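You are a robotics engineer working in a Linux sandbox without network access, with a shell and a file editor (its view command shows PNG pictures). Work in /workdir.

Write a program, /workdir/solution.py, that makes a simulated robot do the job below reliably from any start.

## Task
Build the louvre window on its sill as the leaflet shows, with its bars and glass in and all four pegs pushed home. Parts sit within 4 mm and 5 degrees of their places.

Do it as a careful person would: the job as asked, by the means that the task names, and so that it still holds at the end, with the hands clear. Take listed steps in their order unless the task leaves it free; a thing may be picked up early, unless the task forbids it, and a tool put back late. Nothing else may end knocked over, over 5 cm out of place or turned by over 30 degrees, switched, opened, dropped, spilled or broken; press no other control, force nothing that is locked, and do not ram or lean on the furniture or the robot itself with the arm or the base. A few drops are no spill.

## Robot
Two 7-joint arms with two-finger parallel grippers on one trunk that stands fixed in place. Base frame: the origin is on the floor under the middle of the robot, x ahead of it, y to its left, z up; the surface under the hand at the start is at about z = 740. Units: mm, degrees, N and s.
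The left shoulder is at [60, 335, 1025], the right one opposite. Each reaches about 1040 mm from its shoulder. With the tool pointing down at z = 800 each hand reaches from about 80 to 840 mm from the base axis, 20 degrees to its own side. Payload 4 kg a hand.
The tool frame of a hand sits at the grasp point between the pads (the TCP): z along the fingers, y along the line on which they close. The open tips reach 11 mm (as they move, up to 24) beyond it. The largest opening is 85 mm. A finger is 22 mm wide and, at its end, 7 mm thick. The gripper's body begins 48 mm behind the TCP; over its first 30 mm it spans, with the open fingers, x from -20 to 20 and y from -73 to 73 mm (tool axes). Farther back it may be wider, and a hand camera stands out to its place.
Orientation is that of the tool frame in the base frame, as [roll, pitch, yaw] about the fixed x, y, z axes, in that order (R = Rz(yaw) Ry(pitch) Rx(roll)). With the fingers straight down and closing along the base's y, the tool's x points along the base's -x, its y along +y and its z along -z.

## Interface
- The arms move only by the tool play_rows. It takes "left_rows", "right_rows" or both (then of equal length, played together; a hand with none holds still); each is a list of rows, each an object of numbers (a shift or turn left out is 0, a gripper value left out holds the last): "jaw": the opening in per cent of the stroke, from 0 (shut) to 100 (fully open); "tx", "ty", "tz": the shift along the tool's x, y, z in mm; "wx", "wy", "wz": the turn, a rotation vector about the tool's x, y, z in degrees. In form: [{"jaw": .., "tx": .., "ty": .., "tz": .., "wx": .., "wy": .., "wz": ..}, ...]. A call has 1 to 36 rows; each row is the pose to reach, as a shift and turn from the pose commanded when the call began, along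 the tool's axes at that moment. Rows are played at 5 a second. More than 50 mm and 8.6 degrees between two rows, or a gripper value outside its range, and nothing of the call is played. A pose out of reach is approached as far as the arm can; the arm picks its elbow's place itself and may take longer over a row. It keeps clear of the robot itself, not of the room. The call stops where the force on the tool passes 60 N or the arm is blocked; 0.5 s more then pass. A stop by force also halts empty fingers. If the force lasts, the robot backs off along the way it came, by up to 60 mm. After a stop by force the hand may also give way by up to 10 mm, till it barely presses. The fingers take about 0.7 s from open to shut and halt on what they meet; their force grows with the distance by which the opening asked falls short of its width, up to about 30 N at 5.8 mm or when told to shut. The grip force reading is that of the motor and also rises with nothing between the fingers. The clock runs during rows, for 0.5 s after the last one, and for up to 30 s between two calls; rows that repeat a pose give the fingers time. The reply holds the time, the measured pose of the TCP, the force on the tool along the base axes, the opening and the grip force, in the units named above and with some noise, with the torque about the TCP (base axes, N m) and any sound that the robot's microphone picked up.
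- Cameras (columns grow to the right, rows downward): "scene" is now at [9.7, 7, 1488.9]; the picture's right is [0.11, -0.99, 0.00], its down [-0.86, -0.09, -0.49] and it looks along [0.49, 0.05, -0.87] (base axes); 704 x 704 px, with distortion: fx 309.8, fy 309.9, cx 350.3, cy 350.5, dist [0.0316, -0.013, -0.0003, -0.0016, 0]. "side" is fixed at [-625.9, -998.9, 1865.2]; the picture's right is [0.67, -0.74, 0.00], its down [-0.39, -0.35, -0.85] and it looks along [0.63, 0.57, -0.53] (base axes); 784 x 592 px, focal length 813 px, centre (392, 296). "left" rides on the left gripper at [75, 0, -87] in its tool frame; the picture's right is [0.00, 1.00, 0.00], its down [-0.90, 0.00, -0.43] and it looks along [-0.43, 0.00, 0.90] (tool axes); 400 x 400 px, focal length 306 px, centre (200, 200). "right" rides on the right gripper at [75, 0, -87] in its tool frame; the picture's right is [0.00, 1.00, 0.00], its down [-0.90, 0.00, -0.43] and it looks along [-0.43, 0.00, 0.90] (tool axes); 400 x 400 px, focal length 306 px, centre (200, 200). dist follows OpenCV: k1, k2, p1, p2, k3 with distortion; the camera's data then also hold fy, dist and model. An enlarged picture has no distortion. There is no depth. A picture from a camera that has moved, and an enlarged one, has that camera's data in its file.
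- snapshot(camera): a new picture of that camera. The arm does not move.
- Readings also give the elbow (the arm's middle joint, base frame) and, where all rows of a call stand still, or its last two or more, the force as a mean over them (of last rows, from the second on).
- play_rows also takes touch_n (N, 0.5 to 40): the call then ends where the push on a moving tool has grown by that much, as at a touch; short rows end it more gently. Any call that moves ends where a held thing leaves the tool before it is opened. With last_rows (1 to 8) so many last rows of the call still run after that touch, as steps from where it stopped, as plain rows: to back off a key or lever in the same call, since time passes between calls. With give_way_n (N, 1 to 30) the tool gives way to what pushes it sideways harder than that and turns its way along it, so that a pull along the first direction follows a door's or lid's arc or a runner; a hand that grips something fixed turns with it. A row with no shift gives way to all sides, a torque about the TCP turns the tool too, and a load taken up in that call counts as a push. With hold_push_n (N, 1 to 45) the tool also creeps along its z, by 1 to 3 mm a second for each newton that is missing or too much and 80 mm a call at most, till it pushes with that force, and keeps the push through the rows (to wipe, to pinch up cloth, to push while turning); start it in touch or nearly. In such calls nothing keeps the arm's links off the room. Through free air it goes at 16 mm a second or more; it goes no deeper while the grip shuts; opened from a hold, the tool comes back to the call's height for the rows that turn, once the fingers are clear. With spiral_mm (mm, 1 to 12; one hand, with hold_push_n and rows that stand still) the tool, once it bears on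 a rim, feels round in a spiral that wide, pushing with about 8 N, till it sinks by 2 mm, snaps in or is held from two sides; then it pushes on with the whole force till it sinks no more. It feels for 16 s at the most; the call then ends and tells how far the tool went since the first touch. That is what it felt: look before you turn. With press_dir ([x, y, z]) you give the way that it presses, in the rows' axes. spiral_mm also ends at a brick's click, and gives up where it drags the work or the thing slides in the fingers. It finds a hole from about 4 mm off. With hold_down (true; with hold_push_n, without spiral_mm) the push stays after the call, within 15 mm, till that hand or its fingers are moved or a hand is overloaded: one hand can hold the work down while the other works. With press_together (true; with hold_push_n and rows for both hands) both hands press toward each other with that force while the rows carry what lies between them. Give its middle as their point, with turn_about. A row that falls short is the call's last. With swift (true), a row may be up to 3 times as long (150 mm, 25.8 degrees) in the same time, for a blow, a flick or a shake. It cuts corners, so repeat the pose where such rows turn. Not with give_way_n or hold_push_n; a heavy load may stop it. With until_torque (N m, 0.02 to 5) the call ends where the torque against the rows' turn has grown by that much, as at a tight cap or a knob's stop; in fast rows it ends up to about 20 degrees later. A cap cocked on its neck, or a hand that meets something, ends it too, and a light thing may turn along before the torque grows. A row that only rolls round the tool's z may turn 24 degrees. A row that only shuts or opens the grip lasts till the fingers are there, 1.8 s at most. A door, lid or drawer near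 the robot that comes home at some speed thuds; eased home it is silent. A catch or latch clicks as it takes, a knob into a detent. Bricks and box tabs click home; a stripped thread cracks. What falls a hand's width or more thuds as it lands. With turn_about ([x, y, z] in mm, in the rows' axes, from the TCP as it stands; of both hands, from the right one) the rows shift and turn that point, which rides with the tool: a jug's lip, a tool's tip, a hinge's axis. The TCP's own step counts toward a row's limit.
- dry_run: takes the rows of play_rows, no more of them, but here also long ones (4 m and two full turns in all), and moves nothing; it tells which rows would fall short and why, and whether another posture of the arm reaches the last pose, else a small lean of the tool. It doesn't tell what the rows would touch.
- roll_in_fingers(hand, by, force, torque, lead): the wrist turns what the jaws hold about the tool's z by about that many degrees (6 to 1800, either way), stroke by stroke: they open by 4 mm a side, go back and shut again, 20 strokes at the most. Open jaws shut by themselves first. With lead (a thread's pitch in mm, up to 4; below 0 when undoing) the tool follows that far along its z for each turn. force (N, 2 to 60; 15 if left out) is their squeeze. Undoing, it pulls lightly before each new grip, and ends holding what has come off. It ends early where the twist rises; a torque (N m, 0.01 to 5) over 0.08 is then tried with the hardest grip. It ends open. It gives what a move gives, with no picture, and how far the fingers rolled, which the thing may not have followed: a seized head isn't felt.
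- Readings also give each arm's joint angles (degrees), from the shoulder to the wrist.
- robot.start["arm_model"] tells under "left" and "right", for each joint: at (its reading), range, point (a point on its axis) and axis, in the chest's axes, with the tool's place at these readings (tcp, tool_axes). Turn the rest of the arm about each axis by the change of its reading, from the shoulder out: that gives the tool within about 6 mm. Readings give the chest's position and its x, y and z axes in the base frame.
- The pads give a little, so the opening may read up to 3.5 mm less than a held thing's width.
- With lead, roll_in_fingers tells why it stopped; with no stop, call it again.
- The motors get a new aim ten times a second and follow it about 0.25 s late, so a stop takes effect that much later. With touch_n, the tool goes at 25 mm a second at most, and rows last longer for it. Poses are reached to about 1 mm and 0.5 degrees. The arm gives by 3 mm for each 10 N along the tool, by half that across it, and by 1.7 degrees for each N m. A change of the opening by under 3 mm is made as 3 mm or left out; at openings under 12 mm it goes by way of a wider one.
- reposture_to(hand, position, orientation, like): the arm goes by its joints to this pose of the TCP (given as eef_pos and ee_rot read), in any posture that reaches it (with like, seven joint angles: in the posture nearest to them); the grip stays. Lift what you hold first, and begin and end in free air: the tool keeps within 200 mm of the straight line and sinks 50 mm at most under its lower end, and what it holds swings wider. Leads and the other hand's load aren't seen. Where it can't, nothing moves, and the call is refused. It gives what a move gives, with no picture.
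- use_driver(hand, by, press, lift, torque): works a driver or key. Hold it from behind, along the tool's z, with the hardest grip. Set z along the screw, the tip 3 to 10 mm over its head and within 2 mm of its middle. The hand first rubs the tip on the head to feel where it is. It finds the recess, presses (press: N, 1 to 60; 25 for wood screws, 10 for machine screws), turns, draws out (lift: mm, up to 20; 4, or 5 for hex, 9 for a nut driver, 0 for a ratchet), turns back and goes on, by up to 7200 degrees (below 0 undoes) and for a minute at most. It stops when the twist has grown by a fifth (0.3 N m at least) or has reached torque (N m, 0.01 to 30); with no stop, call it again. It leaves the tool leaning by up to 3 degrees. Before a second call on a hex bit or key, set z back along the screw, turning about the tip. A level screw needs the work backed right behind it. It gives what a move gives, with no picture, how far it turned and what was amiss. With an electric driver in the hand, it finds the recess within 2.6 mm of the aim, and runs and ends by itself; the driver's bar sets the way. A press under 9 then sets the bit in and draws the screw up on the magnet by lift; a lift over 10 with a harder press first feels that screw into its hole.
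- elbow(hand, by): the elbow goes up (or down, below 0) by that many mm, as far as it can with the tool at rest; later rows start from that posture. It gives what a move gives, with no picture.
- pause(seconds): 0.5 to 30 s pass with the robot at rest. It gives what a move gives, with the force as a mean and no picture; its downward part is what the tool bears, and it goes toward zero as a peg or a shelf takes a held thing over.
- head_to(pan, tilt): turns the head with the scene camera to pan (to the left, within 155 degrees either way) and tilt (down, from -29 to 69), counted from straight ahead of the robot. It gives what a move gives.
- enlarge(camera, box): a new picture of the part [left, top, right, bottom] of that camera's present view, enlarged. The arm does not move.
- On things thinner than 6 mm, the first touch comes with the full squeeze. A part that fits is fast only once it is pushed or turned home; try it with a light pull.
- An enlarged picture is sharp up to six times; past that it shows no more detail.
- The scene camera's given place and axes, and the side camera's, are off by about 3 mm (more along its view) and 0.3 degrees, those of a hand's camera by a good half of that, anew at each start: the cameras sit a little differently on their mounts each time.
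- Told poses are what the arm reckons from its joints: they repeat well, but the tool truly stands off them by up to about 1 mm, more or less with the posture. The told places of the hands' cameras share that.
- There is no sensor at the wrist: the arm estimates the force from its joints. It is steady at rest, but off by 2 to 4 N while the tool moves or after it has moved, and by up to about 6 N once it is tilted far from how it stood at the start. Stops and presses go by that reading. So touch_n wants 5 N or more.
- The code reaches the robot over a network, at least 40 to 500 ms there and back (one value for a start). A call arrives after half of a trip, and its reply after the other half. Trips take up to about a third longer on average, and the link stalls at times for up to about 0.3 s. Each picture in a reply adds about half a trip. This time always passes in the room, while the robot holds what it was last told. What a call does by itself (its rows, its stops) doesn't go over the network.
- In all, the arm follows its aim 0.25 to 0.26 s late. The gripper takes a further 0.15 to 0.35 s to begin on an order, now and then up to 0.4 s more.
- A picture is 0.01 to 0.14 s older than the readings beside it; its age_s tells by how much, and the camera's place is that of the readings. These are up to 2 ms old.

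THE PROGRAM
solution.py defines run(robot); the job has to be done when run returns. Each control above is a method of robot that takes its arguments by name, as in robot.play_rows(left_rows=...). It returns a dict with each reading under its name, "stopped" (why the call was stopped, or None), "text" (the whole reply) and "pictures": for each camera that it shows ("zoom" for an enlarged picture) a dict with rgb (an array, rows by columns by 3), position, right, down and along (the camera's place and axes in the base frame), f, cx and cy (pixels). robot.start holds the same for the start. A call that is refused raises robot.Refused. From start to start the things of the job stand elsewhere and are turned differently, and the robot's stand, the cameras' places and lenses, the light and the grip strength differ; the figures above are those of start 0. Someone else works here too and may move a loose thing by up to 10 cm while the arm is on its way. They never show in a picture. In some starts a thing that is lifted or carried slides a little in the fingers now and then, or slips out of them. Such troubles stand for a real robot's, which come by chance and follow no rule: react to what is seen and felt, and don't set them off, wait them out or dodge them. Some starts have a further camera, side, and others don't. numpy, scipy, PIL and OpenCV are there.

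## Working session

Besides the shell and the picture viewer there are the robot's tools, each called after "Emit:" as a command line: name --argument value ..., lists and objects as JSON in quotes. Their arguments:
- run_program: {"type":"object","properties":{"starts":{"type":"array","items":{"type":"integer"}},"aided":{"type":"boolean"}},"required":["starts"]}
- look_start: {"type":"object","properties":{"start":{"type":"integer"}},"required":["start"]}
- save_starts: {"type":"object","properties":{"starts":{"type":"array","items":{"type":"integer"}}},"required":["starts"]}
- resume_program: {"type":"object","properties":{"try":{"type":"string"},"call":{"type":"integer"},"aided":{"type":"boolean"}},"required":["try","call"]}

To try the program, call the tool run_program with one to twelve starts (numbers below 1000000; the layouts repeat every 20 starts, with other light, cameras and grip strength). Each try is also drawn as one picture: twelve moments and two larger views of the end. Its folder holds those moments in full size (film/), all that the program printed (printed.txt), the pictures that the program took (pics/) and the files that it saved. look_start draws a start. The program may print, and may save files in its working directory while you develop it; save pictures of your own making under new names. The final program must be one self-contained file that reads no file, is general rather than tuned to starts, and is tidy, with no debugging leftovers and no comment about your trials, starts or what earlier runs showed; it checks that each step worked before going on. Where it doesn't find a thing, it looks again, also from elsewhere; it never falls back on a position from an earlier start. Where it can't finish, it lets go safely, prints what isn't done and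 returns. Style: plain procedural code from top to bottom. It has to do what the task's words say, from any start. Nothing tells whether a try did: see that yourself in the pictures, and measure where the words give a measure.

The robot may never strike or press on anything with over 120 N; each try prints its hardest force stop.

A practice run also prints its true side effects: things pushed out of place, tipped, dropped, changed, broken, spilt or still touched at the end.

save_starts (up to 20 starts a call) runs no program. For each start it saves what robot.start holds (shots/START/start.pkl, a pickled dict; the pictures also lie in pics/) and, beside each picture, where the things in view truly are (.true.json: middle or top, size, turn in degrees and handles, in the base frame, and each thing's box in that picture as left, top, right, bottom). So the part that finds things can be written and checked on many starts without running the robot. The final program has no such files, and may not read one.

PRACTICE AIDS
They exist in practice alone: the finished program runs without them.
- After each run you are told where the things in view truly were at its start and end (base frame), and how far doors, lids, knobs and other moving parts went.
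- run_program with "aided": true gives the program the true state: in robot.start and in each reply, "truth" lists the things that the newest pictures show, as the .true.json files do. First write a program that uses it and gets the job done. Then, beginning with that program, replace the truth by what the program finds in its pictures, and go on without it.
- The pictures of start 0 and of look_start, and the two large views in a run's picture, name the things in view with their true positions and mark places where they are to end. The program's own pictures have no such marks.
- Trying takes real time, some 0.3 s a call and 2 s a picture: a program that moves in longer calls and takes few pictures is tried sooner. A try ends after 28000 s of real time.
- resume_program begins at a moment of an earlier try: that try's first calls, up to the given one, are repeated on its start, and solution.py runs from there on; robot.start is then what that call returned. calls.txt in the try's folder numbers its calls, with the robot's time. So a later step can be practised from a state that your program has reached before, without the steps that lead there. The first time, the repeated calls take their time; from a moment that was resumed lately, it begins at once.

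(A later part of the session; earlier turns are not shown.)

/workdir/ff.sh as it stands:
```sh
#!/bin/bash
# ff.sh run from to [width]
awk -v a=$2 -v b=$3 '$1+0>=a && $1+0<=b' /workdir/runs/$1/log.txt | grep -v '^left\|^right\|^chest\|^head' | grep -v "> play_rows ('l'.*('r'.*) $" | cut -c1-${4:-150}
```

Emit:
run_program --starts '[120,141,126,127,130,112,113,135,116,139]'

```text
start 120: the program ran to its end; ended at 1181 s after 663 calls; force stops 0; side effects: vent peg2 on the floor; picture: runs/080_start120/film.png
truly, at the start (base frame, mm): window sill middle [533.0, 62.0, 760.0], turned -93.0 degrees; left jamb middle [460.0, 317.0, 885.0], turned -95.0 degrees; right jamb middle [581.0, 319.0, 885.0], turned -95.0 degrees; burglar bar middle [413.0, -220.0, 875.0], turned -87.0 degrees; burglar bar middle [456.0, -213.0, 875.0], turned -87.0 degrees; burglar bar middle [497.0, -215.0, 875.0], turned -87.0 degrees; burglar bar middle [539.0, -208.0, 875.0], turned -87.0 degrees; burglar bar middle [581.0, -210.0, 875.0], turned -87.0 degrees; glass blade middle [579.0, 511.0, 788.0], turned 15.0 degrees; glass blade middle [589.0, 476.0, 788.0], turned 15.0 degrees; glass blade middle [598.0, 441.0, 788.0], turned 15.0 degrees; head rail middle [393.0, 63.0, 756.0], turned -90.0 degrees; frame peg middle [627.0, -328.0, 763.0], turned -115.0 degrees; frame peg middle [613.0, -356.0, 763.0], turned -115.0 degrees; frame peg middle [600.0, -385.0, 763.0], turned -115.0 degrees; frame peg middle [586.0, -414.0, 763.0], turned -115.0 degrees
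truly, at the end (base frame, mm): window sill middle [523.0, -11.0, 760.0], turned -91.0 degrees; left jamb middle [491.0, 122.0, 885.0], turned -91.0 degrees; right jamb middle [488.0, -143.0, 885.0], turned -91.0 degrees; burglar bar middle [508.0, 74.0, 877.0], turned -99.0 degrees; burglar bar middle [511.0, 33.0, 877.0], turned -94.0 degrees; burglar bar middle [508.0, -14.0, 877.0], turned -88.0 degrees; burglar bar middle [507.0, -52.0, 877.0], turned -95.0 degrees; burglar bar middle [512.0, -102.0, 877.0], turned -100.0 degrees; glass blade middle [579.0, 511.0, 788.0], turned 15.0 degrees; glass blade middle [589.0, 476.0, 788.0], turned 15.0 degrees; glass blade middle [598.0, 441.0, 788.0], turned 15.0 degrees; head rail middle [520.0, 318.0, 796.0], turned 180.0 degrees; frame peg middle [627.0, -327.0, 763.0], turned -115.0 degrees; frame peg middle [614.0, -355.0, 763.0], turned -117.0 degrees; frame peg middle [-261.0, -67.0, 6.0], turned 24.0 degrees; frame peg middle [480.0, 128.0, 766.0], turned -91.0 degrees
moved
The right arm keeps its posture: it found no way there; nothing moved
Trouble: the right arm did not get where it was sent.
The right arm keeps its posture: it found no way there; nothing moved
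The right arm keeps its posture: it found no way there; nothing moved
The right arm keeps its posture: it found no way there; nothing moved
Trouble: the right arm did not get where it was sent.
The right arm keeps its posture: it found no way there; nothing moved
The right arm keeps its posture: it found no way there; nothing moved
The right arm keeps its posture: it found no way there; nothing moved
Trouble: the right arm did not get where it was sent.
The right arm keeps its posture: it found no way there; nothing moved
The right arm keeps its posture: it found no way there; nothing moved
The right arm keeps its posture: it found no way there; nothing moved
Trouble: the right arm did not get where it was sent.
The right arm keeps its posture: it found no way there; nothing moved
The right arm keeps its posture: it found no way there; nothing moved
The right arm keeps its posture: it found no way there; nothing moved
Trouble: the right arm did not get where it was sent.
The right arm keeps its posture: it found no way there; nothing moved
The right arm keeps its posture: it found no way there; nothing moved
The right arm keeps its posture: it found no way there; nothing moved
Trouble: the right arm did not get where it was sent.
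The right arm keeps its posture: it found no way there; nothing moved
The right arm keeps its posture: it found no way there; nothing moved
The right arm keeps its posture: it found no way there; nothing moved
Trouble: the right arm did not get where it was sent.
The right arm keeps its posture: it found no way there; nothing moved
The right arm keeps its posture: it found no way there; nothing moved
The right arm keeps its posture: it found no way there; nothing moved
Trouble: the right arm did not get where it was sent.
The right arm keeps its posture: it found no way there; nothing moved
The right arm keeps its posture: it found no way there; nothing moved
The right arm keeps its posture: it found no way there; nothing moved
Trouble: the right arm did not get where it was sent.
The right arm keeps its posture: it found no way there; nothing moved
The right arm keeps its posture: it found no way there; nothing moved
Stopping, as the peg does not go home.
Not in place: head rail, glass blade, glass blade, glass blade, peg, peg, peg.

start 141: the program ran to its end; ended at 1212 s after 675 calls; force stops 0; side effects: none; picture: runs/080_start141/film.png
truly, at the start (base frame, mm): window sill middle [602.0, 60.0, 760.0], turned -92.0 degrees; left jamb middle [464.0, 299.0, 885.0], turned -87.0 degrees; right jamb middle [583.0, 319.0, 885.0], turned -87.0 degrees; burglar bar middle [371.0, -192.0, 875.0], turned -99.0 degrees; burglar bar middle [415.0, -193.0, 875.0], turned -99.0 degrees; burglar bar middle [455.0, -205.0, 875.0], turned -99.0 degrees; burglar bar middle [498.0, -206.0, 875.0], turned -99.0 degrees; burglar bar middle [537.0, -217.0, 875.0], turned -99.0 degrees; glass blade middle [488.0, 497.0, 788.0], turned -14.0 degrees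; glass blade middle [479.0, 462.0, 788.0], turned -14.0 degrees; glass blade middle [470.0, 427.0, 788.0], turned -14.0 degrees; head rail middle [443.0, 62.0, 756.0], turned -79.0 degrees; frame peg middle [421.0, -322.0, 763.0], turned -117.0 degrees; frame peg middle [407.0, -350.0, 763.0], turned -117.0 degrees; frame peg middle [392.0, -379.0, 763.0], turned -117.0 degrees; frame peg middle [378.0, -408.0, 763.0], turned -117.0 degrees
truly, at the end (base frame, mm): window sill middle [592.0, 67.0, 760.0], turned -89.0 degrees; left jamb middle [556.0, 200.0, 885.0], turned -89.0 degrees; right jamb middle [561.0, -66.0, 885.0], turned -89.0 degrees; burglar bar middle [578.0, 155.0, 877.0], turned -80.0 degrees; burglar bar middle [579.0, 111.0, 877.0], turned -80.0 degrees; burglar bar middle [579.0, 67.0, 877.0], turned -80.0 degrees; burglar bar middle [580.0, 23.0, 877.0], turned -80.0 degrees; burglar bar middle [581.0, -21.0, 877.0], turned -89.0 degrees; glass blade middle [547.0, 67.0, 951.0], turned -89.0 degrees; glass blade middle [547.0, 66.0, 885.0], turned -89.0 degrees; glass blade middle [547.0, 67.0, 819.0], turned -89.0 degrees; head rail middle [560.0, 68.0, 1006.0], turned -89.0 degrees; frame peg middle [545.0, 206.0, 765.0], turned -91.0 degrees; frame peg middle [549.0, -72.0, 764.0], turned -89.0 degrees; frame peg middle [544.0, 207.0, 1006.0], turned 90.0 degrees; frame peg middle [550.0, -71.0, 1006.0], turned 93.0 degrees
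The window is built.

start 126: the program ran to its end; ended at 1337 s after 761 calls; force stops 0; side effects: none; picture: runs/080_start126/film.png
truly, at the start (base frame, mm): window sill middle [592.0, 39.0, 760.0], turned -92.0 degrees; left jamb middle [459.0, 322.0, 885.0], turned -93.0 degrees; right jamb middle [580.0, 328.0, 885.0], turned -93.0 degrees; burglar bar middle [455.0, -211.0, 875.0], turned -89.0 degrees; burglar bar middle [497.0, -204.0, 875.0], turned -89.0 degrees; burglar bar middle [539.0, -209.0, 875.0], turned -89.0 degrees; burglar bar middle [581.0, -202.0, 875.0], turned -89.0 degrees; burglar bar middle [622.0, -207.0, 875.0], turned -89.0 degrees; glass blade middle [518.0, 525.0, 788.0], turned 22.0 degrees; glass blade middle [531.0, 491.0, 788.0], turned 22.0 degrees; glass blade middle [544.0, 458.0, 788.0], turned 22.0 degrees; head rail middle [371.0, 36.0, 756.0], turned -91.0 degrees; frame peg middle [540.0, -300.0, 763.0], turned -95.0 degrees; frame peg middle [537.0, -332.0, 763.0], turned -95.0 degrees; frame peg middle [534.0, -364.0, 763.0], turned -95.0 degrees; frame peg middle [531.0, -396.0, 763.0], turned -95.0 degrees
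truly, at the end (base frame, mm): window sill middle [562.0, 50.0, 760.0], turned -81.0 degrees; left jamb middle [509.0, 176.0, 885.0], turned -81.0 degrees; right jamb middle [549.0, -86.0, 885.0], turned -81.0 degrees; burglar bar middle [536.0, 135.0, 877.0], turned -76.0 degrees; burglar bar middle [543.0, 92.0, 877.0], turned -73.0 degrees; burglar bar middle [549.0, 48.0, 877.0], turned -72.0 degrees; burglar bar middle [556.0, 4.0, 877.0], turned -73.0 degrees; burglar bar middle [562.0, -39.0, 877.0], turned -72.0 degrees; glass blade middle [517.0, 43.0, 951.0], turned -81.0 degrees; glass blade middle [517.0, 43.0, 885.0], turned -81.0 degrees; glass blade middle [517.0, 43.0, 819.0], turned -81.0 degrees; head rail middle [530.0, 46.0, 1006.0], turned -81.0 degrees; frame peg middle [539.0, -93.0, 1005.0], turned -80.0 degrees; frame peg middle [497.0, 182.0, 1005.0], turned -80.0 degrees; frame peg middle [538.0, -94.0, 765.0], turned -82.0 degrees; frame peg middle [497.0, 181.0, 765.0], turned -81.0 degrees
Trouble: the peg or its place is not to be seen where it should be.
The window is built.

start 127: the program ran to its end; ended at 1164 s after 691 calls; force stops 0; side effects: none; picture: runs/080_start127/film.png
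truly, at the start (base frame, mm): window sill middle [584.0, 49.0, 760.0], turned -91.0 degrees; left jamb middle [468.0, 301.0, 885.0], turned -84.0 degrees; right jamb middle [586.0, 327.0, 885.0], turned -84.0 degrees; burglar bar middle [375.0, -209.0, 875.0], turned -86.0 degrees; burglar bar middle [418.0, -201.0, 875.0], turned -86.0 degrees; burglar bar middle [459.0, -203.0, 875.0], turned -86.0 degrees; burglar bar middle [501.0, -195.0, 875.0], turned -86.0 degrees; burglar bar middle [543.0, -197.0, 875.0], turned -86.0 degrees; glass blade middle [624.0, 503.0, 788.0], turned 21.0 degrees; glass blade middle [636.0, 470.0, 788.0], turned 21.0 degrees; glass blade middle [649.0, 436.0, 788.0], turned 21.0 degrees; head rail middle [366.0, 47.0, 756.0], turned -92.0 degrees; frame peg middle [421.0, -314.0, 763.0], turned -61.0 degrees; frame peg middle [437.0, -342.0, 763.0], turned -61.0 degrees; frame peg middle [452.0, -370.0, 763.0], turned -61.0 degrees; frame peg middle [468.0, -397.0, 763.0], turned -61.0 degrees
truly, at the end (base frame, mm): window sill middle [586.0, 51.0, 760.0], turned -91.0 degrees; left jamb middle [555.0, 184.0, 885.0], turned -91.0 degrees; right jamb middle [551.0, -81.0, 885.0], turned -91.0 degrees; burglar bar middle [575.0, 139.0, 877.0], turned -90.0 degrees; burglar bar middle [574.0, 95.0, 877.0], turned -90.0 degrees; burglar bar middle [573.0, 51.0, 877.0], turned -91.0 degrees; burglar bar middle [573.0, 7.0, 877.0], turned -91.0 degrees; burglar bar middle [572.0, -37.0, 877.0], turned -94.0 degrees; glass blade middle [541.0, 51.0, 951.0], turned -91.0 degrees; glass blade middle [540.0, 51.0, 885.0], turned -91.0 degrees; glass blade middle [541.0, 53.0, 819.0], turned -91.0 degrees; head rail middle [553.0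, 52.0, 1006.0], turned -91.0 degrees; frame peg middle [540.0, -87.0, 1005.0], turned -92.0 degrees; frame peg middle [543.0, 191.0, 1005.0], turned -92.0 degrees; frame peg middle [539.0, -87.0, 765.0], turned -92.0 degrees; frame peg middle [543.0, 191.0, 765.0], turned -91.0 degrees
Trouble: the bar slipped out of the fingers.
The window is built.

start 130: the program ran to its end; ended at 1468 s after 828 calls; force stops 0; side effects: none; picture: runs/080_start130/film.png
truly, at the start (base frame, mm): window sill middle [595.0, 42.0, 760.0], turned -108.0 degrees; left jamb middle [402.0, 302.0, 885.0], turned -92.0 degrees; right jamb middle [522.0, 311.0, 885.0], turned -92.0 degrees; burglar bar middle [443.0, -225.0, 875.0], turned -90.0 degrees; burglar bar middle [486.0, -220.0, 875.0], turned -90.0 degrees; burglar bar middle [527.0, -225.0, 875.0], turned -90.0 degrees; burglar bar middle [570.0, -220.0, 875.0], turned -90.0 degrees; burglar bar middle [611.0, -225.0, 875.0], turned -90.0 degrees; glass blade middle [569.0, 457.0, 788.0], turned 1.0 degrees; glass blade middle [570.0, 421.0, 788.0], turned 1.0 degrees; glass blade middle [570.0, 385.0, 788.0], turned 1.0 degrees; head rail middle [403.0, 60.0, 756.0], turned -84.0 degrees; frame peg middle [452.0, -308.0, 763.0], turned -118.0 degrees; frame peg middle [438.0, -337.0, 763.0], turned -118.0 degrees; frame peg middle [423.0, -365.0, 763.0], turned -118.0 degrees; frame peg middle [408.0, -393.0, 763.0], turned -118.0 degrees
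truly, at the end (base frame, mm): window sill middle [596.0, 42.0, 760.0], turned -108.0 degrees; left jamb middle [604.0, 179.0, 885.0], turned -107.0 degrees; right jamb middle [525.0, -74.0, 885.0], turned -107.0 degrees; burglar bar middle [610.0, 130.0, 877.0], turned -107.0 degrees; burglar bar middle [597.0, 88.0, 877.0], turned -107.0 degrees; burglar bar middle [584.0, 46.0, 877.0], turned -110.0 degrees; burglar bar middle [570.0, 4.0, 877.0], turned -105.0 degrees; burglar bar middle [557.0, -38.0, 877.0], turned -108.0 degrees; glass blade middle [552.0, 54.0, 951.0], turned -107.0 degrees; glass blade middle [553.0, 55.0, 885.0], turned -107.0 degrees; glass blade middle [553.0, 56.0, 819.0], turned -107.0 degrees; head rail middle [564.0, 52.0, 1006.0], turned -107.0 degrees; frame peg middle [595.0, 188.0, 764.0], turned -108.0 degrees; frame peg middle [511.0, -77.0, 765.0], turned -109.0 degrees; frame peg middle [564.0, 199.0, 1006.0], turned 89.0 degrees; frame peg middle [406.0, -394.0, 763.0], turned -118.0 degrees
Trouble: the left arm did not get where it was sent.
Trouble: the left arm did not get where it was sent.
Trouble: the left arm did not get where it was sent.
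Trouble: the left arm did not get where it was sent.
Trouble: the left arm did not get where it was sent.
Trouble: the left arm did not get where it was sent.
Trouble: the left arm did not get where it was sent.
Trouble: the left arm did not get where it was sent.
Trouble: something is in the way of the right hand.
Trouble: the left arm did not get where it was sent.
Trouble: the left arm did not get where it was sent.
Trouble: the left arm did not get where it was sent.
Trouble: the left arm did not get where it was sent.
Stopping, as the peg does not go home.
Not in place: peg, peg.

start 112: the program ran to its end; ended at 962 s after 393 calls; force stops 0; side effects: none; picture: runs/080_start112/film.png
truly, at the start (base frame, mm): window sill middle [541.0, 48.0, 760.0], turned -90.0 degrees; left jamb middle [442.0, 290.0, 885.0], turned -93.0 degrees; right jamb middle [562.0, 298.0, 885.0], turned -93.0 degrees; burglar bar middle [414.0, -208.0, 875.0], turned -96.0 degrees; burglar bar middle [457.0, -207.0, 875.0], turned -96.0 degrees; burglar bar middle [497.0, -216.0, 875.0], turned -96.0 degrees; burglar bar middle [540.0, -215.0, 875.0], turned -96.0 degrees; burglar bar middle [581.0, -224.0, 875.0], turned -96.0 degrees; glass blade middle [528.0, 522.0, 788.0], turned -21.0 degrees; glass blade middle [515.0, 488.0, 788.0], turned -21.0 degrees; glass blade middle [503.0, 455.0, 788.0], turned -21.0 degrees; head rail middle [381.0, 44.0, 756.0], turned -88.0 degrees; frame peg middle [629.0, -301.0, 763.0], turned -113.0 degrees; frame peg middle [617.0, -330.0, 763.0], turned -113.0 degrees; frame peg middle [604.0, -360.0, 763.0], turned -113.0 degrees; frame peg middle [592.0, -389.0, 763.0], turned -113.0 degrees
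truly, at the end (base frame, mm): window sill middle [543.0, 47.0, 760.0], turned -88.0 degrees; left jamb middle [505.0, 178.0, 885.0], turned -89.0 degrees; right jamb middle [512.0, -86.0, 885.0], turned -88.0 degrees; burglar bar middle [527.0, 134.0, 877.0], turned -88.0 degrees; burglar bar middle [528.0, 91.0, 877.0], turned -88.0 degrees; burglar bar middle [530.0, 47.0, 877.0], turned -88.0 degrees; burglar bar middle [533.0, 4.0, 877.0], turned -89.0 degrees; burglar bar middle [535.0, -39.0, 877.0], turned -89.0 degrees; glass blade middle [528.0, 522.0, 788.0], turned -21.0 degrees; glass blade middle [515.0, 488.0, 788.0], turned -21.0 degrees; glass blade middle [503.0, 455.0, 788.0], turned -21.0 degrees; head rail middle [507.0, 255.0, 769.0], turned 179.0 degrees; frame peg middle [629.0, -301.0, 763.0], turned -113.0 degrees; frame peg middle [617.0, -330.0, 763.0], turned -113.0 degrees; frame peg middle [604.0, -360.0, 763.0], turned -113.0 degrees; frame peg middle [592.0, -389.0, 763.0], turned -113.0 degrees
Trouble: the bar slipped out of the fingers.
Trouble: cannot find the head rail.
Trouble: cannot find the head rail.
Trouble: the head rail does not lie flat where it was left.
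Stopping, as cannot find the head rail.
Not in place: head rail, glass blade, glass blade, glass blade, peg, peg, peg, peg.

start 113: the program ran to its end; ended at 1213 s after 658 calls; force stops 0; side effects: none; picture: runs/080_start113/film.png
truly, at the start (base frame, mm): window sill middle [594.0, 41.0, 760.0], turned -91.0 degrees; left jamb middle [491.0, 295.0, 885.0], turned -90.0 degrees; right jamb middle [611.0, 307.0, 885.0], turned -90.0 degrees; burglar bar middle [436.0, -212.0, 875.0], turned -90.0 degrees; burglar bar middle [479.0, -207.0, 875.0], turned -90.0 degrees; burglar bar middle [520.0, -212.0, 875.0], turned -90.0 degrees; burglar bar middle [563.0, -207.0, 875.0], turned -90.0 degrees; burglar bar middle [604.0, -212.0, 875.0], turned -90.0 degrees; glass blade middle [489.0, 482.0, 788.0], turned -20.0 degrees; glass blade middle [477.0, 448.0, 788.0], turned -20.0 degrees; glass blade middle [465.0, 414.0, 788.0], turned -20.0 degrees; head rail middle [383.0, 66.0, 756.0], turned -82.0 degrees; frame peg middle [494.0, -329.0, 763.0], turned -79.0 degrees; frame peg middle [500.0, -361.0, 763.0], turned -79.0 degrees; frame peg middle [506.0, -392.0, 763.0], turned -79.0 degrees; frame peg middle [513.0, -423.0, 763.0], turned -79.0 degrees
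truly, at the end (base frame, mm): window sill middle [597.0, 42.0, 760.0], turned -90.0 degrees; left jamb middle [563.0, 175.0, 885.0], turned -90.0 degrees; right jamb middle [564.0, -90.0, 885.0], turned -90.0 degrees; burglar bar middle [584.0, 130.0, 877.0], turned -89.0 degrees; burglar bar middle [584.0, 86.0, 877.0], turned -89.0 degrees; burglar bar middle [584.0, 42.0, 877.0], turned -90.0 degrees; burglar bar middle [584.0, -2.0, 877.0], turned -89.0 degrees; burglar bar middle [584.0, -46.0, 877.0], turned -93.0 degrees; glass blade middle [552.0, 43.0, 951.0], turned -90.0 degrees; glass blade middle [552.0, 42.0, 885.0], turned -90.0 degrees; glass blade middle [552.0, 41.0, 819.0], turned -90.0 degrees; head rail middle [565.0, 43.0, 1006.0], turned -90.0 degrees; frame peg middle [553.0, -96.0, 1004.0], turned -91.0 degrees; frame peg middle [551.0, 182.0, 1005.0], turned -91.0 degrees; frame peg middle [552.0, -97.0, 765.0], turned -90.0 degrees; frame peg middle [552.0, 182.0, 764.0], turned -90.0 degrees
The window is built.

start 135: the program ran to its end; ended at 1136 s after 659 calls; force stops 0; side effects: none; picture: runs/080_start135/film.png
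truly, at the start (base frame, mm): window sill middle [559.0, 60.0, 760.0], turned -98.0 degrees; left jamb middle [445.0, 321.0, 885.0], turned -96.0 degrees; right jamb middle [566.0, 321.0, 885.0], turned -96.0 degrees; burglar bar middle [396.0, -219.0, 875.0], turned -91.0 degrees; burglar bar middle [439.0, -214.0, 875.0], turned -91.0 degrees; burglar bar middle [480.0, -219.0, 875.0], turned -91.0 degrees; burglar bar middle [523.0, -215.0, 875.0], turned -91.0 degrees; burglar bar middle [564.0, -220.0, 875.0], turned -91.0 degrees; glass blade middle [571.0, 499.0, 788.0], turned -3.0 degrees; glass blade middle [569.0, 463.0, 788.0], turned -3.0 degrees; glass blade middle [567.0, 427.0, 788.0], turned -3.0 degrees; head rail middle [396.0, 74.0, 756.0], turned -82.0 degrees; frame peg middle [620.0, -301.0, 763.0], turned -95.0 degrees; frame peg middle [617.0, -333.0, 763.0], turned -95.0 degrees; frame peg middle [614.0, -365.0, 763.0], turned -95.0 degrees; frame peg middle [611.0, -397.0, 763.0], turned -95.0 degrees
truly, at the end (base frame, mm): window sill middle [562.0, 59.0, 760.0], turned -98.0 degrees; left jamb middle [546.0, 195.0, 885.0], turned -97.0 degrees; right jamb middle [511.0, -67.0, 885.0], turned -97.0 degrees; burglar bar middle [560.0, 148.0, 877.0], turned -97.0 degrees; burglar bar middle [554.0, 105.0, 877.0], turned -96.0 degrees; burglar bar middle [549.0, 61.0, 877.0], turned -98.0 degrees; burglar bar middle [543.0, 17.0, 877.0], turned -97.0 degrees; burglar bar middle [537.0, -26.0, 877.0], turned -97.0 degrees; glass blade middle [516.0, 65.0, 951.0], turned -98.0 degrees; glass blade middle [517.0, 65.0, 885.0], turned -98.0 degrees; glass blade middle [517.0, 65.0, 819.0], turned -98.0 degrees; head rail middle [530.0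, 65.0, 1006.0], turned -97.0 degrees; frame peg middle [500.0, -71.0, 1004.0], turned -98.0 degrees; frame peg middle [536.0, 204.0, 1004.0], turned -97.0 degrees; frame peg middle [499.0, -72.0, 765.0], turned -99.0 degrees; frame peg middle [535.0, 203.0, 765.0], turned -98.0 degrees
The window is built.

start 116: the program ran to its end; ended at 1109 s after 660 calls; force stops 0; side effects: none; picture: runs/080_start116/film.png
truly, at the start (base frame, mm): window sill middle [561.0, 52.0, 760.0], turned -80.0 degrees; left jamb middle [384.0, 300.0, 885.0], turned -82.0 degrees; right jamb middle [501.0, 330.0, 885.0], turned -82.0 degrees; burglar bar middle [397.0, -207.0, 875.0], turned -94.0 degrees; burglar bar middle [440.0, -205.0, 875.0], turned -94.0 degrees; burglar bar middle [481.0, -213.0, 875.0], turned -94.0 degrees; burglar bar middle [524.0, -211.0, 875.0], turned -94.0 degrees; burglar bar middle [564.0, -219.0, 875.0], turned -94.0 degrees; glass blade middle [607.0, 508.0, 788.0], turned 12.0 degrees; glass blade middle [615.0, 473.0, 788.0], turned 12.0 degrees; glass blade middle [622.0, 438.0, 788.0], turned 12.0 degrees; head rail middle [414.0, 41.0, 756.0], turned -89.0 degrees; frame peg middle [566.0, -342.0, 763.0], turned -68.0 degrees; frame peg middle [578.0, -372.0, 763.0], turned -68.0 degrees; frame peg middle [590.0, -402.0, 763.0], turned -68.0 degrees; frame peg middle [602.0, -431.0, 763.0], turned -68.0 degrees
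truly, at the end (base frame, mm): window sill middle [564.0, 53.0, 760.0], turned -80.0 degrees; left jamb middle [507.0, 178.0, 885.0], turned -79.0 degrees; right jamb middle [555.0, -83.0, 885.0], turned -79.0 degrees; burglar bar middle [535.0, 137.0, 877.0], turned -79.0 degrees; burglar bar middle [543.0, 94.0, 877.0], turned -80.0 degrees; burglar bar middle [551.0, 50.0, 877.0], turned -79.0 degrees; burglar bar middle [559.0, 8.0, 877.0], turned -80.0 degrees; burglar bar middle [567.0, -36.0, 877.0], turned -79.0 degrees; glass blade middle [519.0, 45.0, 951.0], turned -80.0 degrees; glass blade middle [519.0, 44.0, 885.0], turned -80.0 degrees; glass blade middle [519.0, 45.0, 819.0], turned -80.0 degrees; head rail middle [532.0, 48.0, 1006.0], turned -79.0 degrees; frame peg middle [546.0, -91.0, 1004.0], turned -79.0 degrees; frame peg middle [494.0, 183.0, 1004.0], turned -80.0 degrees; frame peg middle [544.0, -91.0, 765.0], turned -80.0 degrees; frame peg middle [495.0, 182.0, 765.0], turned -79.0 degrees
The window is built.

start 139: the program ran to its end; ended at 1501 s after 756 calls; force stops 0; side effects: none; picture: runs/080_start139/film.png
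truly, at the start (base frame, mm): window sill middle [577.0, 61.0, 760.0], turned -97.0 degrees; left jamb middle [440.0, 304.0, 885.0], turned -91.0 degrees; right jamb middle [560.0, 315.0, 885.0], turned -91.0 degrees; burglar bar middle [443.0, -218.0, 875.0], turned -88.0 degrees; burglar bar middle [486.0, -211.0, 875.0], turned -88.0 degrees; burglar bar middle [527.0, -214.0, 875.0], turned -88.0 degrees; burglar bar middle [569.0, -208.0, 875.0], turned -88.0 degrees; burglar bar middle [611.0, -211.0, 875.0], turned -88.0 degrees; glass blade middle [620.0, 473.0, 788.0], turned -5.0 degrees; glass blade middle [617.0, 437.0, 788.0], turned -5.0 degrees; glass blade middle [614.0, 401.0, 788.0], turned -5.0 degrees; head rail middle [380.0, 26.0, 756.0], turned -86.0 degrees; frame peg middle [393.0, -314.0, 763.0], turned -72.0 degrees; frame peg middle [403.0, -345.0, 763.0], turned -72.0 degrees; frame peg middle [413.0, -375.0, 763.0], turned -72.0 degrees; frame peg middle [423.0, -406.0, 763.0], turned -72.0 degrees
truly, at the end (base frame, mm): window sill middle [580.0, 60.0, 760.0], turned -96.0 degrees; left jamb middle [560.0, 196.0, 885.0], turned -96.0 degrees; right jamb middle [533.0, -68.0, 885.0], turned -96.0 degrees; burglar bar middle [576.0, 149.0, 877.0], turned -95.0 degrees; burglar bar middle [571.0, 106.0, 877.0], turned -95.0 degrees; burglar bar middle [567.0, 62.0, 877.0], turned -96.0 degrees; burglar bar middle [562.0, 18.0, 877.0], turned -94.0 degrees; burglar bar middle [558.0, -26.0, 877.0], turned -95.0 degrees; glass blade middle [535.0, 65.0, 951.0], turned -96.0 degrees; glass blade middle [535.0, 65.0, 885.0], turned -96.0 degrees; glass blade middle [535.0, 66.0, 819.0], turned -96.0 degrees; head rail middle [548.0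, 65.0, 1006.0], turned -96.0 degrees; frame peg middle [522.0, -72.0, 1004.0], turned -97.0 degrees; frame peg middle [550.0, 204.0, 1005.0], turned -95.0 degrees; frame peg middle [521.0, -72.0, 765.0], turned -96.0 degrees; frame peg middle [549.0, 203.0, 765.0], turned -96.0 degrees
The window is built.
```

```bash
cd /workdir; grep -n "SAVE peg\|SAVE trouble" runs/080_start120/log.txt | head -8; grep -m3 -n "TROUBLE" runs/080_start120/log.txt
```

```text
96:177 ==== SAVE peg1_0 call 177
140:234 ==== SAVE peg1_1 call 234
195:278 ==== SAVE peg2_0 call 278
224:315 ==== SAVE peg2_1 call 315
258:355 ==== SAVE peg2_2 call 355
299:401 ==== SAVE peg2_3 call 401
360:482 ==== SAVE trouble482 call 482
366:487 ==== SAVE peg2_4 call 487
337:482 TROUBLE the right arm did not get where it was sent
376:495 TROUBLE the right arm did not get where it was sent
415:508 TROUBLE the right arm did not get where it was sent
```

```bash
cd /workdir; grep -n "SAVE peg[34]\|SAVE trouble" runs/080_start130/log.txt | head -8;  grep -n "SAVE peg\|SAVE trouble" runs/080_start112/log.txt | head -8
```

```text
398:580 ==== SAVE peg3_0 call 580
429:614 ==== SAVE peg3_1 call 614
460:623 ==== SAVE trouble623 call 623
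465:630 ==== SAVE peg3_2 call 630
496:639 ==== SAVE trouble639 call 639
501:646 ==== SAVE peg3_3 call 646
532:655 ==== SAVE trouble655 call 655
537:662 ==== SAVE peg3_4 call 662
91:106 ==== SAVE trouble106 call 106
172:243 ==== SAVE peg1_0 call 243
208:267 ==== SAVE trouble267 call 267
237:278 ==== SAVE trouble278 call 278
262:281 ==== SAVE trouble281 call 281
264:286 ==== SAVE peg1_1 call 286
327:389 ==== SAVE trouble389 call 389
```

```bash
cd /workdir; ./ff.sh 080_start120 177 487 190 | grep -v " press \|grip\|check" | cut -c1-190
```

```text
177 spot peg block [177] [616.8 -373.3 777.0][0.00 0.00 -25.19] [-0.1 -0.0 -0.0 0.0 0.0 -0.0] 0.85
177 ==== SAVE peg1_0 call 177
178 spot head rail [178] [393.2 63.6 772.0][-0.00 -0.00 -0.22] [-0.3 -0.1 -0.0 -0.0 -0.0 -0.0] 0.98
179 spot head rail [179] [393.4 63.8 772.0][-0.00 -0.00 -0.21] [0.2 0.2 -0.0 -0.0 0.0 0.0] 1.00
180 spot jamb stand [180] [521.1 318.4 780.0][0.00 0.00 -4.93] [0.1 0.7 -0.0 -0.0 -0.0 0.1] 0.89
181 spot jamb stand [181] [521.2 318.3 780.0][0.00 0.00 -4.87] [0.1 -0.0 -0.0 -0.0 -0.0 0.1] 0.96
183 spot head rail [183] [393.4 63.9 772.0][-0.00 -0.00 -0.24] [0.0 0.1 -0.0 -0.0 0.0 -0.0] 0.96
190    > play_rows ('l', '[520.8 318.4 806.1]', '[-0.6 -0.5 -2.4]', 58.1) stopped in row 9 (left hand): TOUCH
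195 spot head rail [195] [519.6 319.2 812.0][-0.00 -0.00 -89.95] [-1.3 -1.5 -0.0 -0.0 -0.0 -0.0] 0.98
196 spot head rail [196] [519.6 319.2 812.0][-0.00 -0.00 -89.95] [-0.0 -0.0 -0.0 -0.0 -0.0 0.0] 1.00
197 spot head rail [197] [519.6 319.2 812.0][-0.00 -0.00 -89.95] [0.0 -0.1 -0.0 -0.0 -0.0 -0.0] 0.99
198 spot head rail [198] [519.6 319.2 812.0][-0.00 -0.00 -89.95] [-0.1 0.0 -0.0 -0.0 -0.0 0.0] 0.99
200 spot peg block [200] [616.7 -375.1 777.0][0.00 0.00 -25.12] [0.7 -1.7 -0.0 0.0 0.0 0.1] 0.96
203 aside [0.0 0.0 0.0] roll 19
212 backed [12.8 -0.7 -1.9] [3.4 -1.3 -0.3] [-20.1, 60.5, -45.4, 79.6, 25.4, 51.0, 70.7] [399.0, 461.9, 1236.0]
215 sight [214, 215] [-0.8 1.1 0.4 -0.1 0.2 -0.3] held [1.00] [1.00 0.00] anchors [1.00 0.40] ['[-0.1 0.9 -0.0]', '[-0.1 0.0 -0.0]']
217 lined [0.20 -0.47 0.20] [-0.14 0.16 0.10] [54.7, 48.7, -7.0, 92.2, 29.7, 18.2, 89.6]
217 in [-12.78 -0.46 0.48 -0.14 0.16 0.10] [-1.4 -0.5 -0.7]
218 in [0.34 -0.03 -0.23 -0.15 0.01 0.26] [-6.6 -0.1 0.4]
226 eased 12.7 of 0.0 lag 8.3 push 7.7 [1.1 0.1 0.2 14.1 0.5 -1.1] [0.2 0.7 0.6 0.9 1.7 -1.2] [51.2, 50.3, -8.8, 88.9, 28.6, 19.7, 94.1]
231 reposture right [-8.6, 11.6, 5.0, 69.1, -1.3, 99.4, 163.1] [144.1, -348.1, 1437.0]
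232     -> [-49.4, 20.3, -60.1, 66.8, 18.1, 102.2, 145.1] [145.0, -441.9, 1421.1] [450.1 -409.5 1179.8][-179.80 0.10 150.20]
233 spot sill [233] [534.0 62.7 780.0][-0.00 0.00 -3.29] [0.5 0.2 -0.0 -0.0 0.0 -0.2] 0.95
233 inspect peg 233 [-30.0 0.5 -0.1 0.0 -0.0 -0.7] [0.57 0.61 0.92 0.98] 1.00
234 spot sill [234] [534.0 62.8 780.0][-0.00 0.00 -3.29] [-0.0 0.1 -0.0 -0.0 0.0 -0.0] 0.96
234 inspect peg 234 [-30.6 0.2 0.3 -0.0 0.0 -0.1] [0.62 0.73 0.98] 1.00
234 ==== SAVE peg1_1 call 234
235 spot head rail [235] [519.6 319.2 812.0][-0.00 -0.00 -89.95] [0.1 -0.1 -0.0 -0.0 -0.0 -0.0] 0.99
236 spot head rail [236] [519.6 319.2 812.0][-0.00 -0.00 -89.95] [-0.1 0.1 -0.0 -0.0 -0.0 0.0] 1.00
244 backed [12.7 -0.8 -2.1] [2.7 1.2 -0.7] [-20.2, 60.7, -45.3, 79.3, 25.1, 51.1, 71.2] [399.9, 461.9, 1235.1]
269 eased 38.0 of 36.6 lag 29.1 push 33.8 [1.5 -0.3 0.4 37.9 -1.3 0.2] [1.2 -0.4 -2.1 -2.5 -0.4 1.3] [39.6, 55.2, -32.3, 88.9, 74.0, 34.0, 58.0]
274 spot sill [274] [534.7 62.9 780.0][-0.00 0.00 -3.57] [0.7 0.1 -0.0 -0.0 0.0 -0.3] 0.93
274 inspect peg 274 [0.2 -0.0 0.0 0.0 0.0 -0.0] [0.97] 1.00
275 spot bar rack [275] [497.3 -211.4 780.0][-0.00 0.00 3.56] [-0.3 -0.0 -0.0 0.0 0.0 -0.0] 0.96
276 spot bar rack [276] [497.5 -211.4 780.0][-0.00 0.00 3.57] [0.2 -0.0 -0.0 0.0 0.0 0.0] 1.00
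277 spot peg block [277] [616.8 -373.0 777.0][0.00 0.00 -25.21] [-0.8 1.9 -0.0 0.0 -0.0 -0.1] 0.85
278 spot peg block [278] [616.8 -373.1 777.0][0.00 0.00 -25.23] [-0.0 -0.0 -0.0 0.0 0.0 -0.0] 0.86
278 ==== SAVE peg2_0 call 278
279 spot head rail [279] [519.6 319.2 812.0][-0.00 -0.00 -89.95] [0.1 -0.0 -0.0 -0.0 -0.0 -0.0] 0.99
280 spot head rail [280] [519.6 319.2 812.0][-0.00 -0.00 -89.95] [-0.1 0.0 -0.0 -0.0 -0.0 0.0] 1.00
282 spot peg block [282] [617.0 -374.1 777.0][0.00 0.00 -25.07] [0.6 -0.9 -0.0 -0.0 0.0 0.2] 0.76
285 aside [0.0 0.0 0.0] roll 0
294 backed [12.6 -0.8 -2.7] [0.5 0.5 -1.0] [20.8, 64.5, -32.0, 55.4, 23.3, 60.1, 47.7] [415.9, 201.0, 1208.9]
297 sight [296, 297] [-0.6 0.2 -0.4 -0.1 0.2 -0.2] held [0.99] [0.99 0.00] anchors [1.00 1.00] ['[0.1 0.6 0.1]', '[-0.0 -0.0 0.0]']
300 lined [0.24 -0.30 -0.67] [0.50 -0.09 0.16] [21.0, 41.8, -35.4, 120.9, 72.2, 35.2, 64.2]
300 in [-12.74 -0.42 -0.75 0.50 -0.09 0.16] [2.6 0.4 -0.1]
301    > play_rows ('r', '[402.3 -68.9 776.5]', '[0.0 0.1 -0.4]', 14.3) stopped in row 10 (right hand): TOUCH
302 in [-0.35 -0.02 -0.45 0.50 -0.09 0.26] [0.4 0.2 -0.4]
308 eased 1.8 of 0.0 lag 7.9 push 14.9 [1.6 0.1 -0.2 3.4 -0.2 -1.0] [0.7 0.0 1.0 -2.0 -0.7 -2.8] [19.2, 42.7, -35.6, 118.7, 70.8, 35.5, 68.0]
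314 spot sill [314] [535.6 63.0 780.0][-0.00 0.00 -3.18] [0.9 0.1 -0.0 -0.0 0.0 0.4] 0.95
314 inspect peg 314 [-41.7 0.8 -0.0 0.0 -0.0 -1.0] [0.63 0.92 0.83 0.62 0.74 0.49 0.57] 0.99
315 spot sill [315] [535.5 63.0 780.0][-0.00 0.00 -3.18] [-0.0 -0.0 -0.0 -0.0 0.0 -0.0] 0.95
315 inspect peg 315 [-41.7 0.7 -0.0 0.0 -0.0 -0.8] [0.51 1.00] 1.00
315 ==== SAVE peg2_1 call 315
316 spot head rail [316] [519.6 319.2 812.0][-0.00 -0.00 -89.95] [0.0 -0.0 -0.0 -0.0 -0.0 -0.0] 0.99
317 spot head rail [317] [519.6 319.2 812.0][-0.00 -0.00 -89.95] [-0.1 0.0 -0.0 -0.0 -0.0 0.0] 1.00
325 backed [12.5 0.0 -2.4] [2.4 0.2 -2.5] [21.3, 64.3, -30.8, 55.2, 22.4, 60.1, 48.2] [413.9, 197.9, 1210.0]
346 eased 58.5 of 47.7 lag -0.1 push 3.5 [-1.7 -0.9 0.5 57.5 -2.8 0.4] [-1.8 -0.5 1.2 -3.3 0.6 -1.0] [18.5, 44.0, -36.4, 117.9, 80.4, 39.2, 61.6]
351 spot sill [351] [537.3 69.7 780.0][-0.00 0.00 -5.39] [1.4 6.8 0.0 0.0 -0.0 -2.2] 0.35
352 spot sill [352] [523.3 -10.5 780.0][-0.00 0.00 -0.80] [-8.1 -74.0 -0.0 -0.0 -0.0 2.4] 0.94
353 spot sill [353] [523.3 -10.4 780.0][-0.00 0.00 -0.80] [0.0 0.1 -0.0 -0.0 0.0 0.0] 0.97
354 spot sill [354] [523.3 -10.4 780.0][-0.00 0.00 -0.80] [-0.0 -0.0 -0.0 -0.0 0.0 -0.0] 0.96
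354 inspect peg 354 [-42.8 7.5 -0.1 0.0 -0.0 -9.6] [0.56 0.88 0.74 0.62 0.47 0.51 0.61] 1.00
355 spot sill [355] [523.3 -10.4 780.0][-0.00 0.00 -0.80] [-0.0 -0.0 -0.0 -0.0 0.0 0.0] 0.95
355 inspect peg 355 [-42.8 7.6 -0.1 0.0 -0.0 -9.6] [0.65 0.88 0.69 0.62 0.53 0.49 0.58] 1.00
355 ==== SAVE peg2_2 call 355
356 spot head rail [356] [519.6 319.2 812.0][-0.00 -0.00 -89.93] [0.0 -0.0 -0.0 -0.0 -0.0 0.0] 0.98
357 spot head rail [357] [519.6 319.3 812.0][-0.00 -0.00 -89.92] [-0.1 0.0 -0.0 -0.0 -0.0 0.0] 0.99
365 backed [12.3 -1.1 -3.0] [3.2 0.7 -1.9] [23.2, 66.1, -31.2, 53.9, 15.7, 52.9, 48.3] [415.1, 185.1, 1198.0]
388 eased 57.3 of 48.8 lag 9.1 push 15.6 [0.8 0.4 0.8 57.8 0.8 5.2] [-1.5 -0.9 1.2 -1.3 0.6 -0.9] [-136.3, -34.3, -161.9, 129.1, -5.3, 0.4, 154.5]
392 reposture right [-164.5, -15.5, -136.1, 67.1, -10.8, 101.2, 175.4] [168.1, -283.2, 1429.0]
393     -> [-50.2, 20.6, -61.4, 66.9, 18.5, 102.2, 144.5] [144.9, -444.8, 1421.2] [449.9 -409.7 1179.9][-180.00 0.10 150.00]
394 spot sill [394] [523.5 -10.2 780.0][-0.00 0.00 -0.61] [0.2 0.2 -0.0 0.0 0.0 0.2] 0.96
394 inspect peg 394 [-14.6 1.9 -0.1 0.0 -0.0 -3.8] [0.56 0.51 0.44 0.46 0.46 0.58 0.54] 0.22
401 inspect peg 395 [-23.0 3.8 0.0 -0.0 0.0 -8.9] [0.45 0.58 0.53 0.59 0.63 0.51 0.54] 0.02
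401 ==== SAVE peg2_3 call 401
403 spot bar rack [403] [487.0 -265.6 780.0][-0.00 0.00 -11.96] [-13.8 -53.4 -0.0 0.0 0.0 -15.5] 0.99
404 spot bar rack [404] [487.1 -265.7 780.0][-0.00 0.00 -11.96] [0.1 -0.1 -0.0 0.0 0.0 -0.0] 0.99
405 spot peg block [405] [616.8 -372.5 777.0][0.00 0.00 -25.22] [-0.8 1.4 -0.0 0.0 0.0 -0.2] 0.90
406 spot peg block [406] [617.0 -372.3 777.0][0.00 0.00 -25.23] [0.1 0.2 -0.0 0.0 0.0 -0.0] 0.90
407 spot jamb stand [407] [574.9 451.0 780.0][0.00 0.00 14.96] [42.3 136.7 0.0 -0.0 -0.0 19.8] 0.57
408 spot jamb stand [408] [574.9 450.9 780.0][0.00 0.00 14.96] [-0.1 -0.0 0.0 -0.0 -0.0 -0.0] 0.65
415 hunt [409, 411, 413, 415] [435.1 -141.6 754.4][-23.30 17.83 -17.82] 0.45
423 hunt [417, 419, 421, 423] [437.3 -142.5 752.2][-59.53 -13.83 162.64] 0.45
423 hunt [417, 419, 421, 423] [438.0 -142.6 754.9][114.70 -7.47 162.57] 0.47
423 recognise [439.2 -142.7 752.4][65.51 4.27 -19.86] [0.46 0.48 0.44 0.53] [0.61 0.66 0.58 0.92]
431 hunt [425, 427, 429, 431] [434.9 -141.1 754.9][-82.59 -26.49 159.07] 0.44
431 hunt [425, 427, 429, 431] [438.2 -141.9 754.1][175.83 7.91 -19.12] 0.45
431 recognise [434.6 -141.1 751.7][-98.11 24.82 -21.17] [0.48 0.62 0.56 0.47] [0.64 0.59 0.48 0.84]
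439 hunt [433, 435, 437, 439] [438.7 -142.6 751.2][156.94 3.86 -15.25] 0.41
447 hunt [441, 443, 445, 447] [436.9 -142.1 752.7][-67.61 -14.25 163.60] 0.44
447 hunt [441, 443, 445, 447] [436.2 -141.9 752.2][-66.78 -14.16 163.25] 0.47
447 recognise [452.4 -145.7 751.0][-66.69 -15.48 162.62] [0.46 0.45 0.48 0.47] [0.96 0.71 0.89 0.65]
455 hunt [449, 451, 453, 455] [436.6 -142.1 751.8][-114.14 12.62 -17.37] 0.39
455 hunt [449, 451, 453, 455] [434.2 -141.8 758.9][23.98 -22.29 -16.36] 0.43
455 recognise [439.1 -142.1 757.2][23.45 -20.50 -17.26] [0.48 0.41 0.78 0.43] [0.62 0.98 0.89 0.88]
456 plan left 115 False 0 8.2 [437.3 -141.4 771.5][-179.45 20.50 162.74] 1
459 near [0.61 0.97 1.00 0.88 0.96]
461 seize [0.7 -0.5 -0.2 -0.0 -0.2 -0.1]
465 plan right 10 True  15 [392.6 -12.4 1177.8][-136.00 -27.63 4.60] 1
466 DRY left 7 left hand would fall short: row 3, 4, 5, 6 (row 3: joint 7 at its end (1 is at the shoulder); short by 35.0 mm and 75.0 degrees; another posture of the arm reaches the last po
466 plan right 17 True  15 [334.8 -14.0 1147.2][141.14 30.79 -178.05] 2
472 offered [0.2 0.5 1.1 0.0 3.1 -1.2] [0.48 1.00] [-67.6, 26.4, -122.5, 116.0, 20.9, 27.8, 116.6]
472 offered [0.2 0.5 1.1 0.1 3.7 -1.0] [0.49 1.00] [-67.6, 26.4, -122.5, 116.0, 20.9, 27.8, 116.6]
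474 seize [0.7 -0.5 -0.3 0.4 0.2 0.2]
478 reposture right [-164.9, -15.4, -136.3, 67.5, -11.0, 101.1, 175.6] [168.0, -284.1, 1429.0]
478     -> [-164.9, -15.4, -136.3, 67.5, -11.0, 101.1, 175.6] [168.0, -284.1, 1429.0] [449.6 -410.1 1179.0][179.80 0.00 150.20]
479 SHORT right [-0.4 2.0 -0.3 3.1 10.8 24.4] [-175.5, -10.8, -154.7, 70.7, -5.0, 96.5, 175.0] 1
480 SHORT right [-0.2 3.2 -0.0 3.3 10.3 23.5] [-174.8, -10.3, -154.6, 71.5, -4.5, 95.6, 175.4] 1
481 SHORT right [-0.3 4.5 -0.1 3.2 10.3 23.0] [-174.7, -10.3, -154.7, 71.5, -4.5, 95.6, 175.7] 1
482 SHORT right [-0.2 5.4 -0.4 3.5 9.6 22.4] [-174.1, -9.7, -154.7, 72.2, -4.0, 94.8, 175.7] 1
482 TROUBLE the right arm did not get where it was sent
482 time_s: 964.9
482 ==== SAVE trouble482 call 482
486 reposture right [-171.0, -14.2, -146.0, 67.5, -7.9, 100.6, 172.8] [162.8, -297.0, 1432.0]
486     -> [-171.0, -14.2, -146.0, 67.5, -7.9, 100.6, 172.8] [162.8, -297.0, 1432.0] [450.0 -410.3 1179.1][-179.90 0.00 150.00]
486 reposture right [-171.0, -14.2, -146.0, 67.5, -7.9, 100.6, 172.8] [162.8, -297.0, 1432.0]
486     -> [-171.0, -14.2, -146.0, 67.5, -7.9, 100.6, 172.8] [162.8, -297.0, 1432.0] [450.0 -410.3 1179.1][-179.90 0.00 150.00]
487 spot sill [487] [523.6 -10.2 780.0][-0.00 0.00 -0.61] [0.1 -0.0 -0.0 0.0 0.0 0.0] 0.99
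487 ==== SAVE peg2_4 call 487
487 reposture right [-171.0, -14.2, -146.0, 67.5, -7.9, 100.6, 172.8] [162.8, -297.0, 1432.0]
487     -> [-171.0, -14.2, -146.0, 67.5, -7.9, 100.6, 172.8] [162.8, -297.0, 1432.0] [450.0 -410.3 1179.1][-179.90 0.00 150.00]
```

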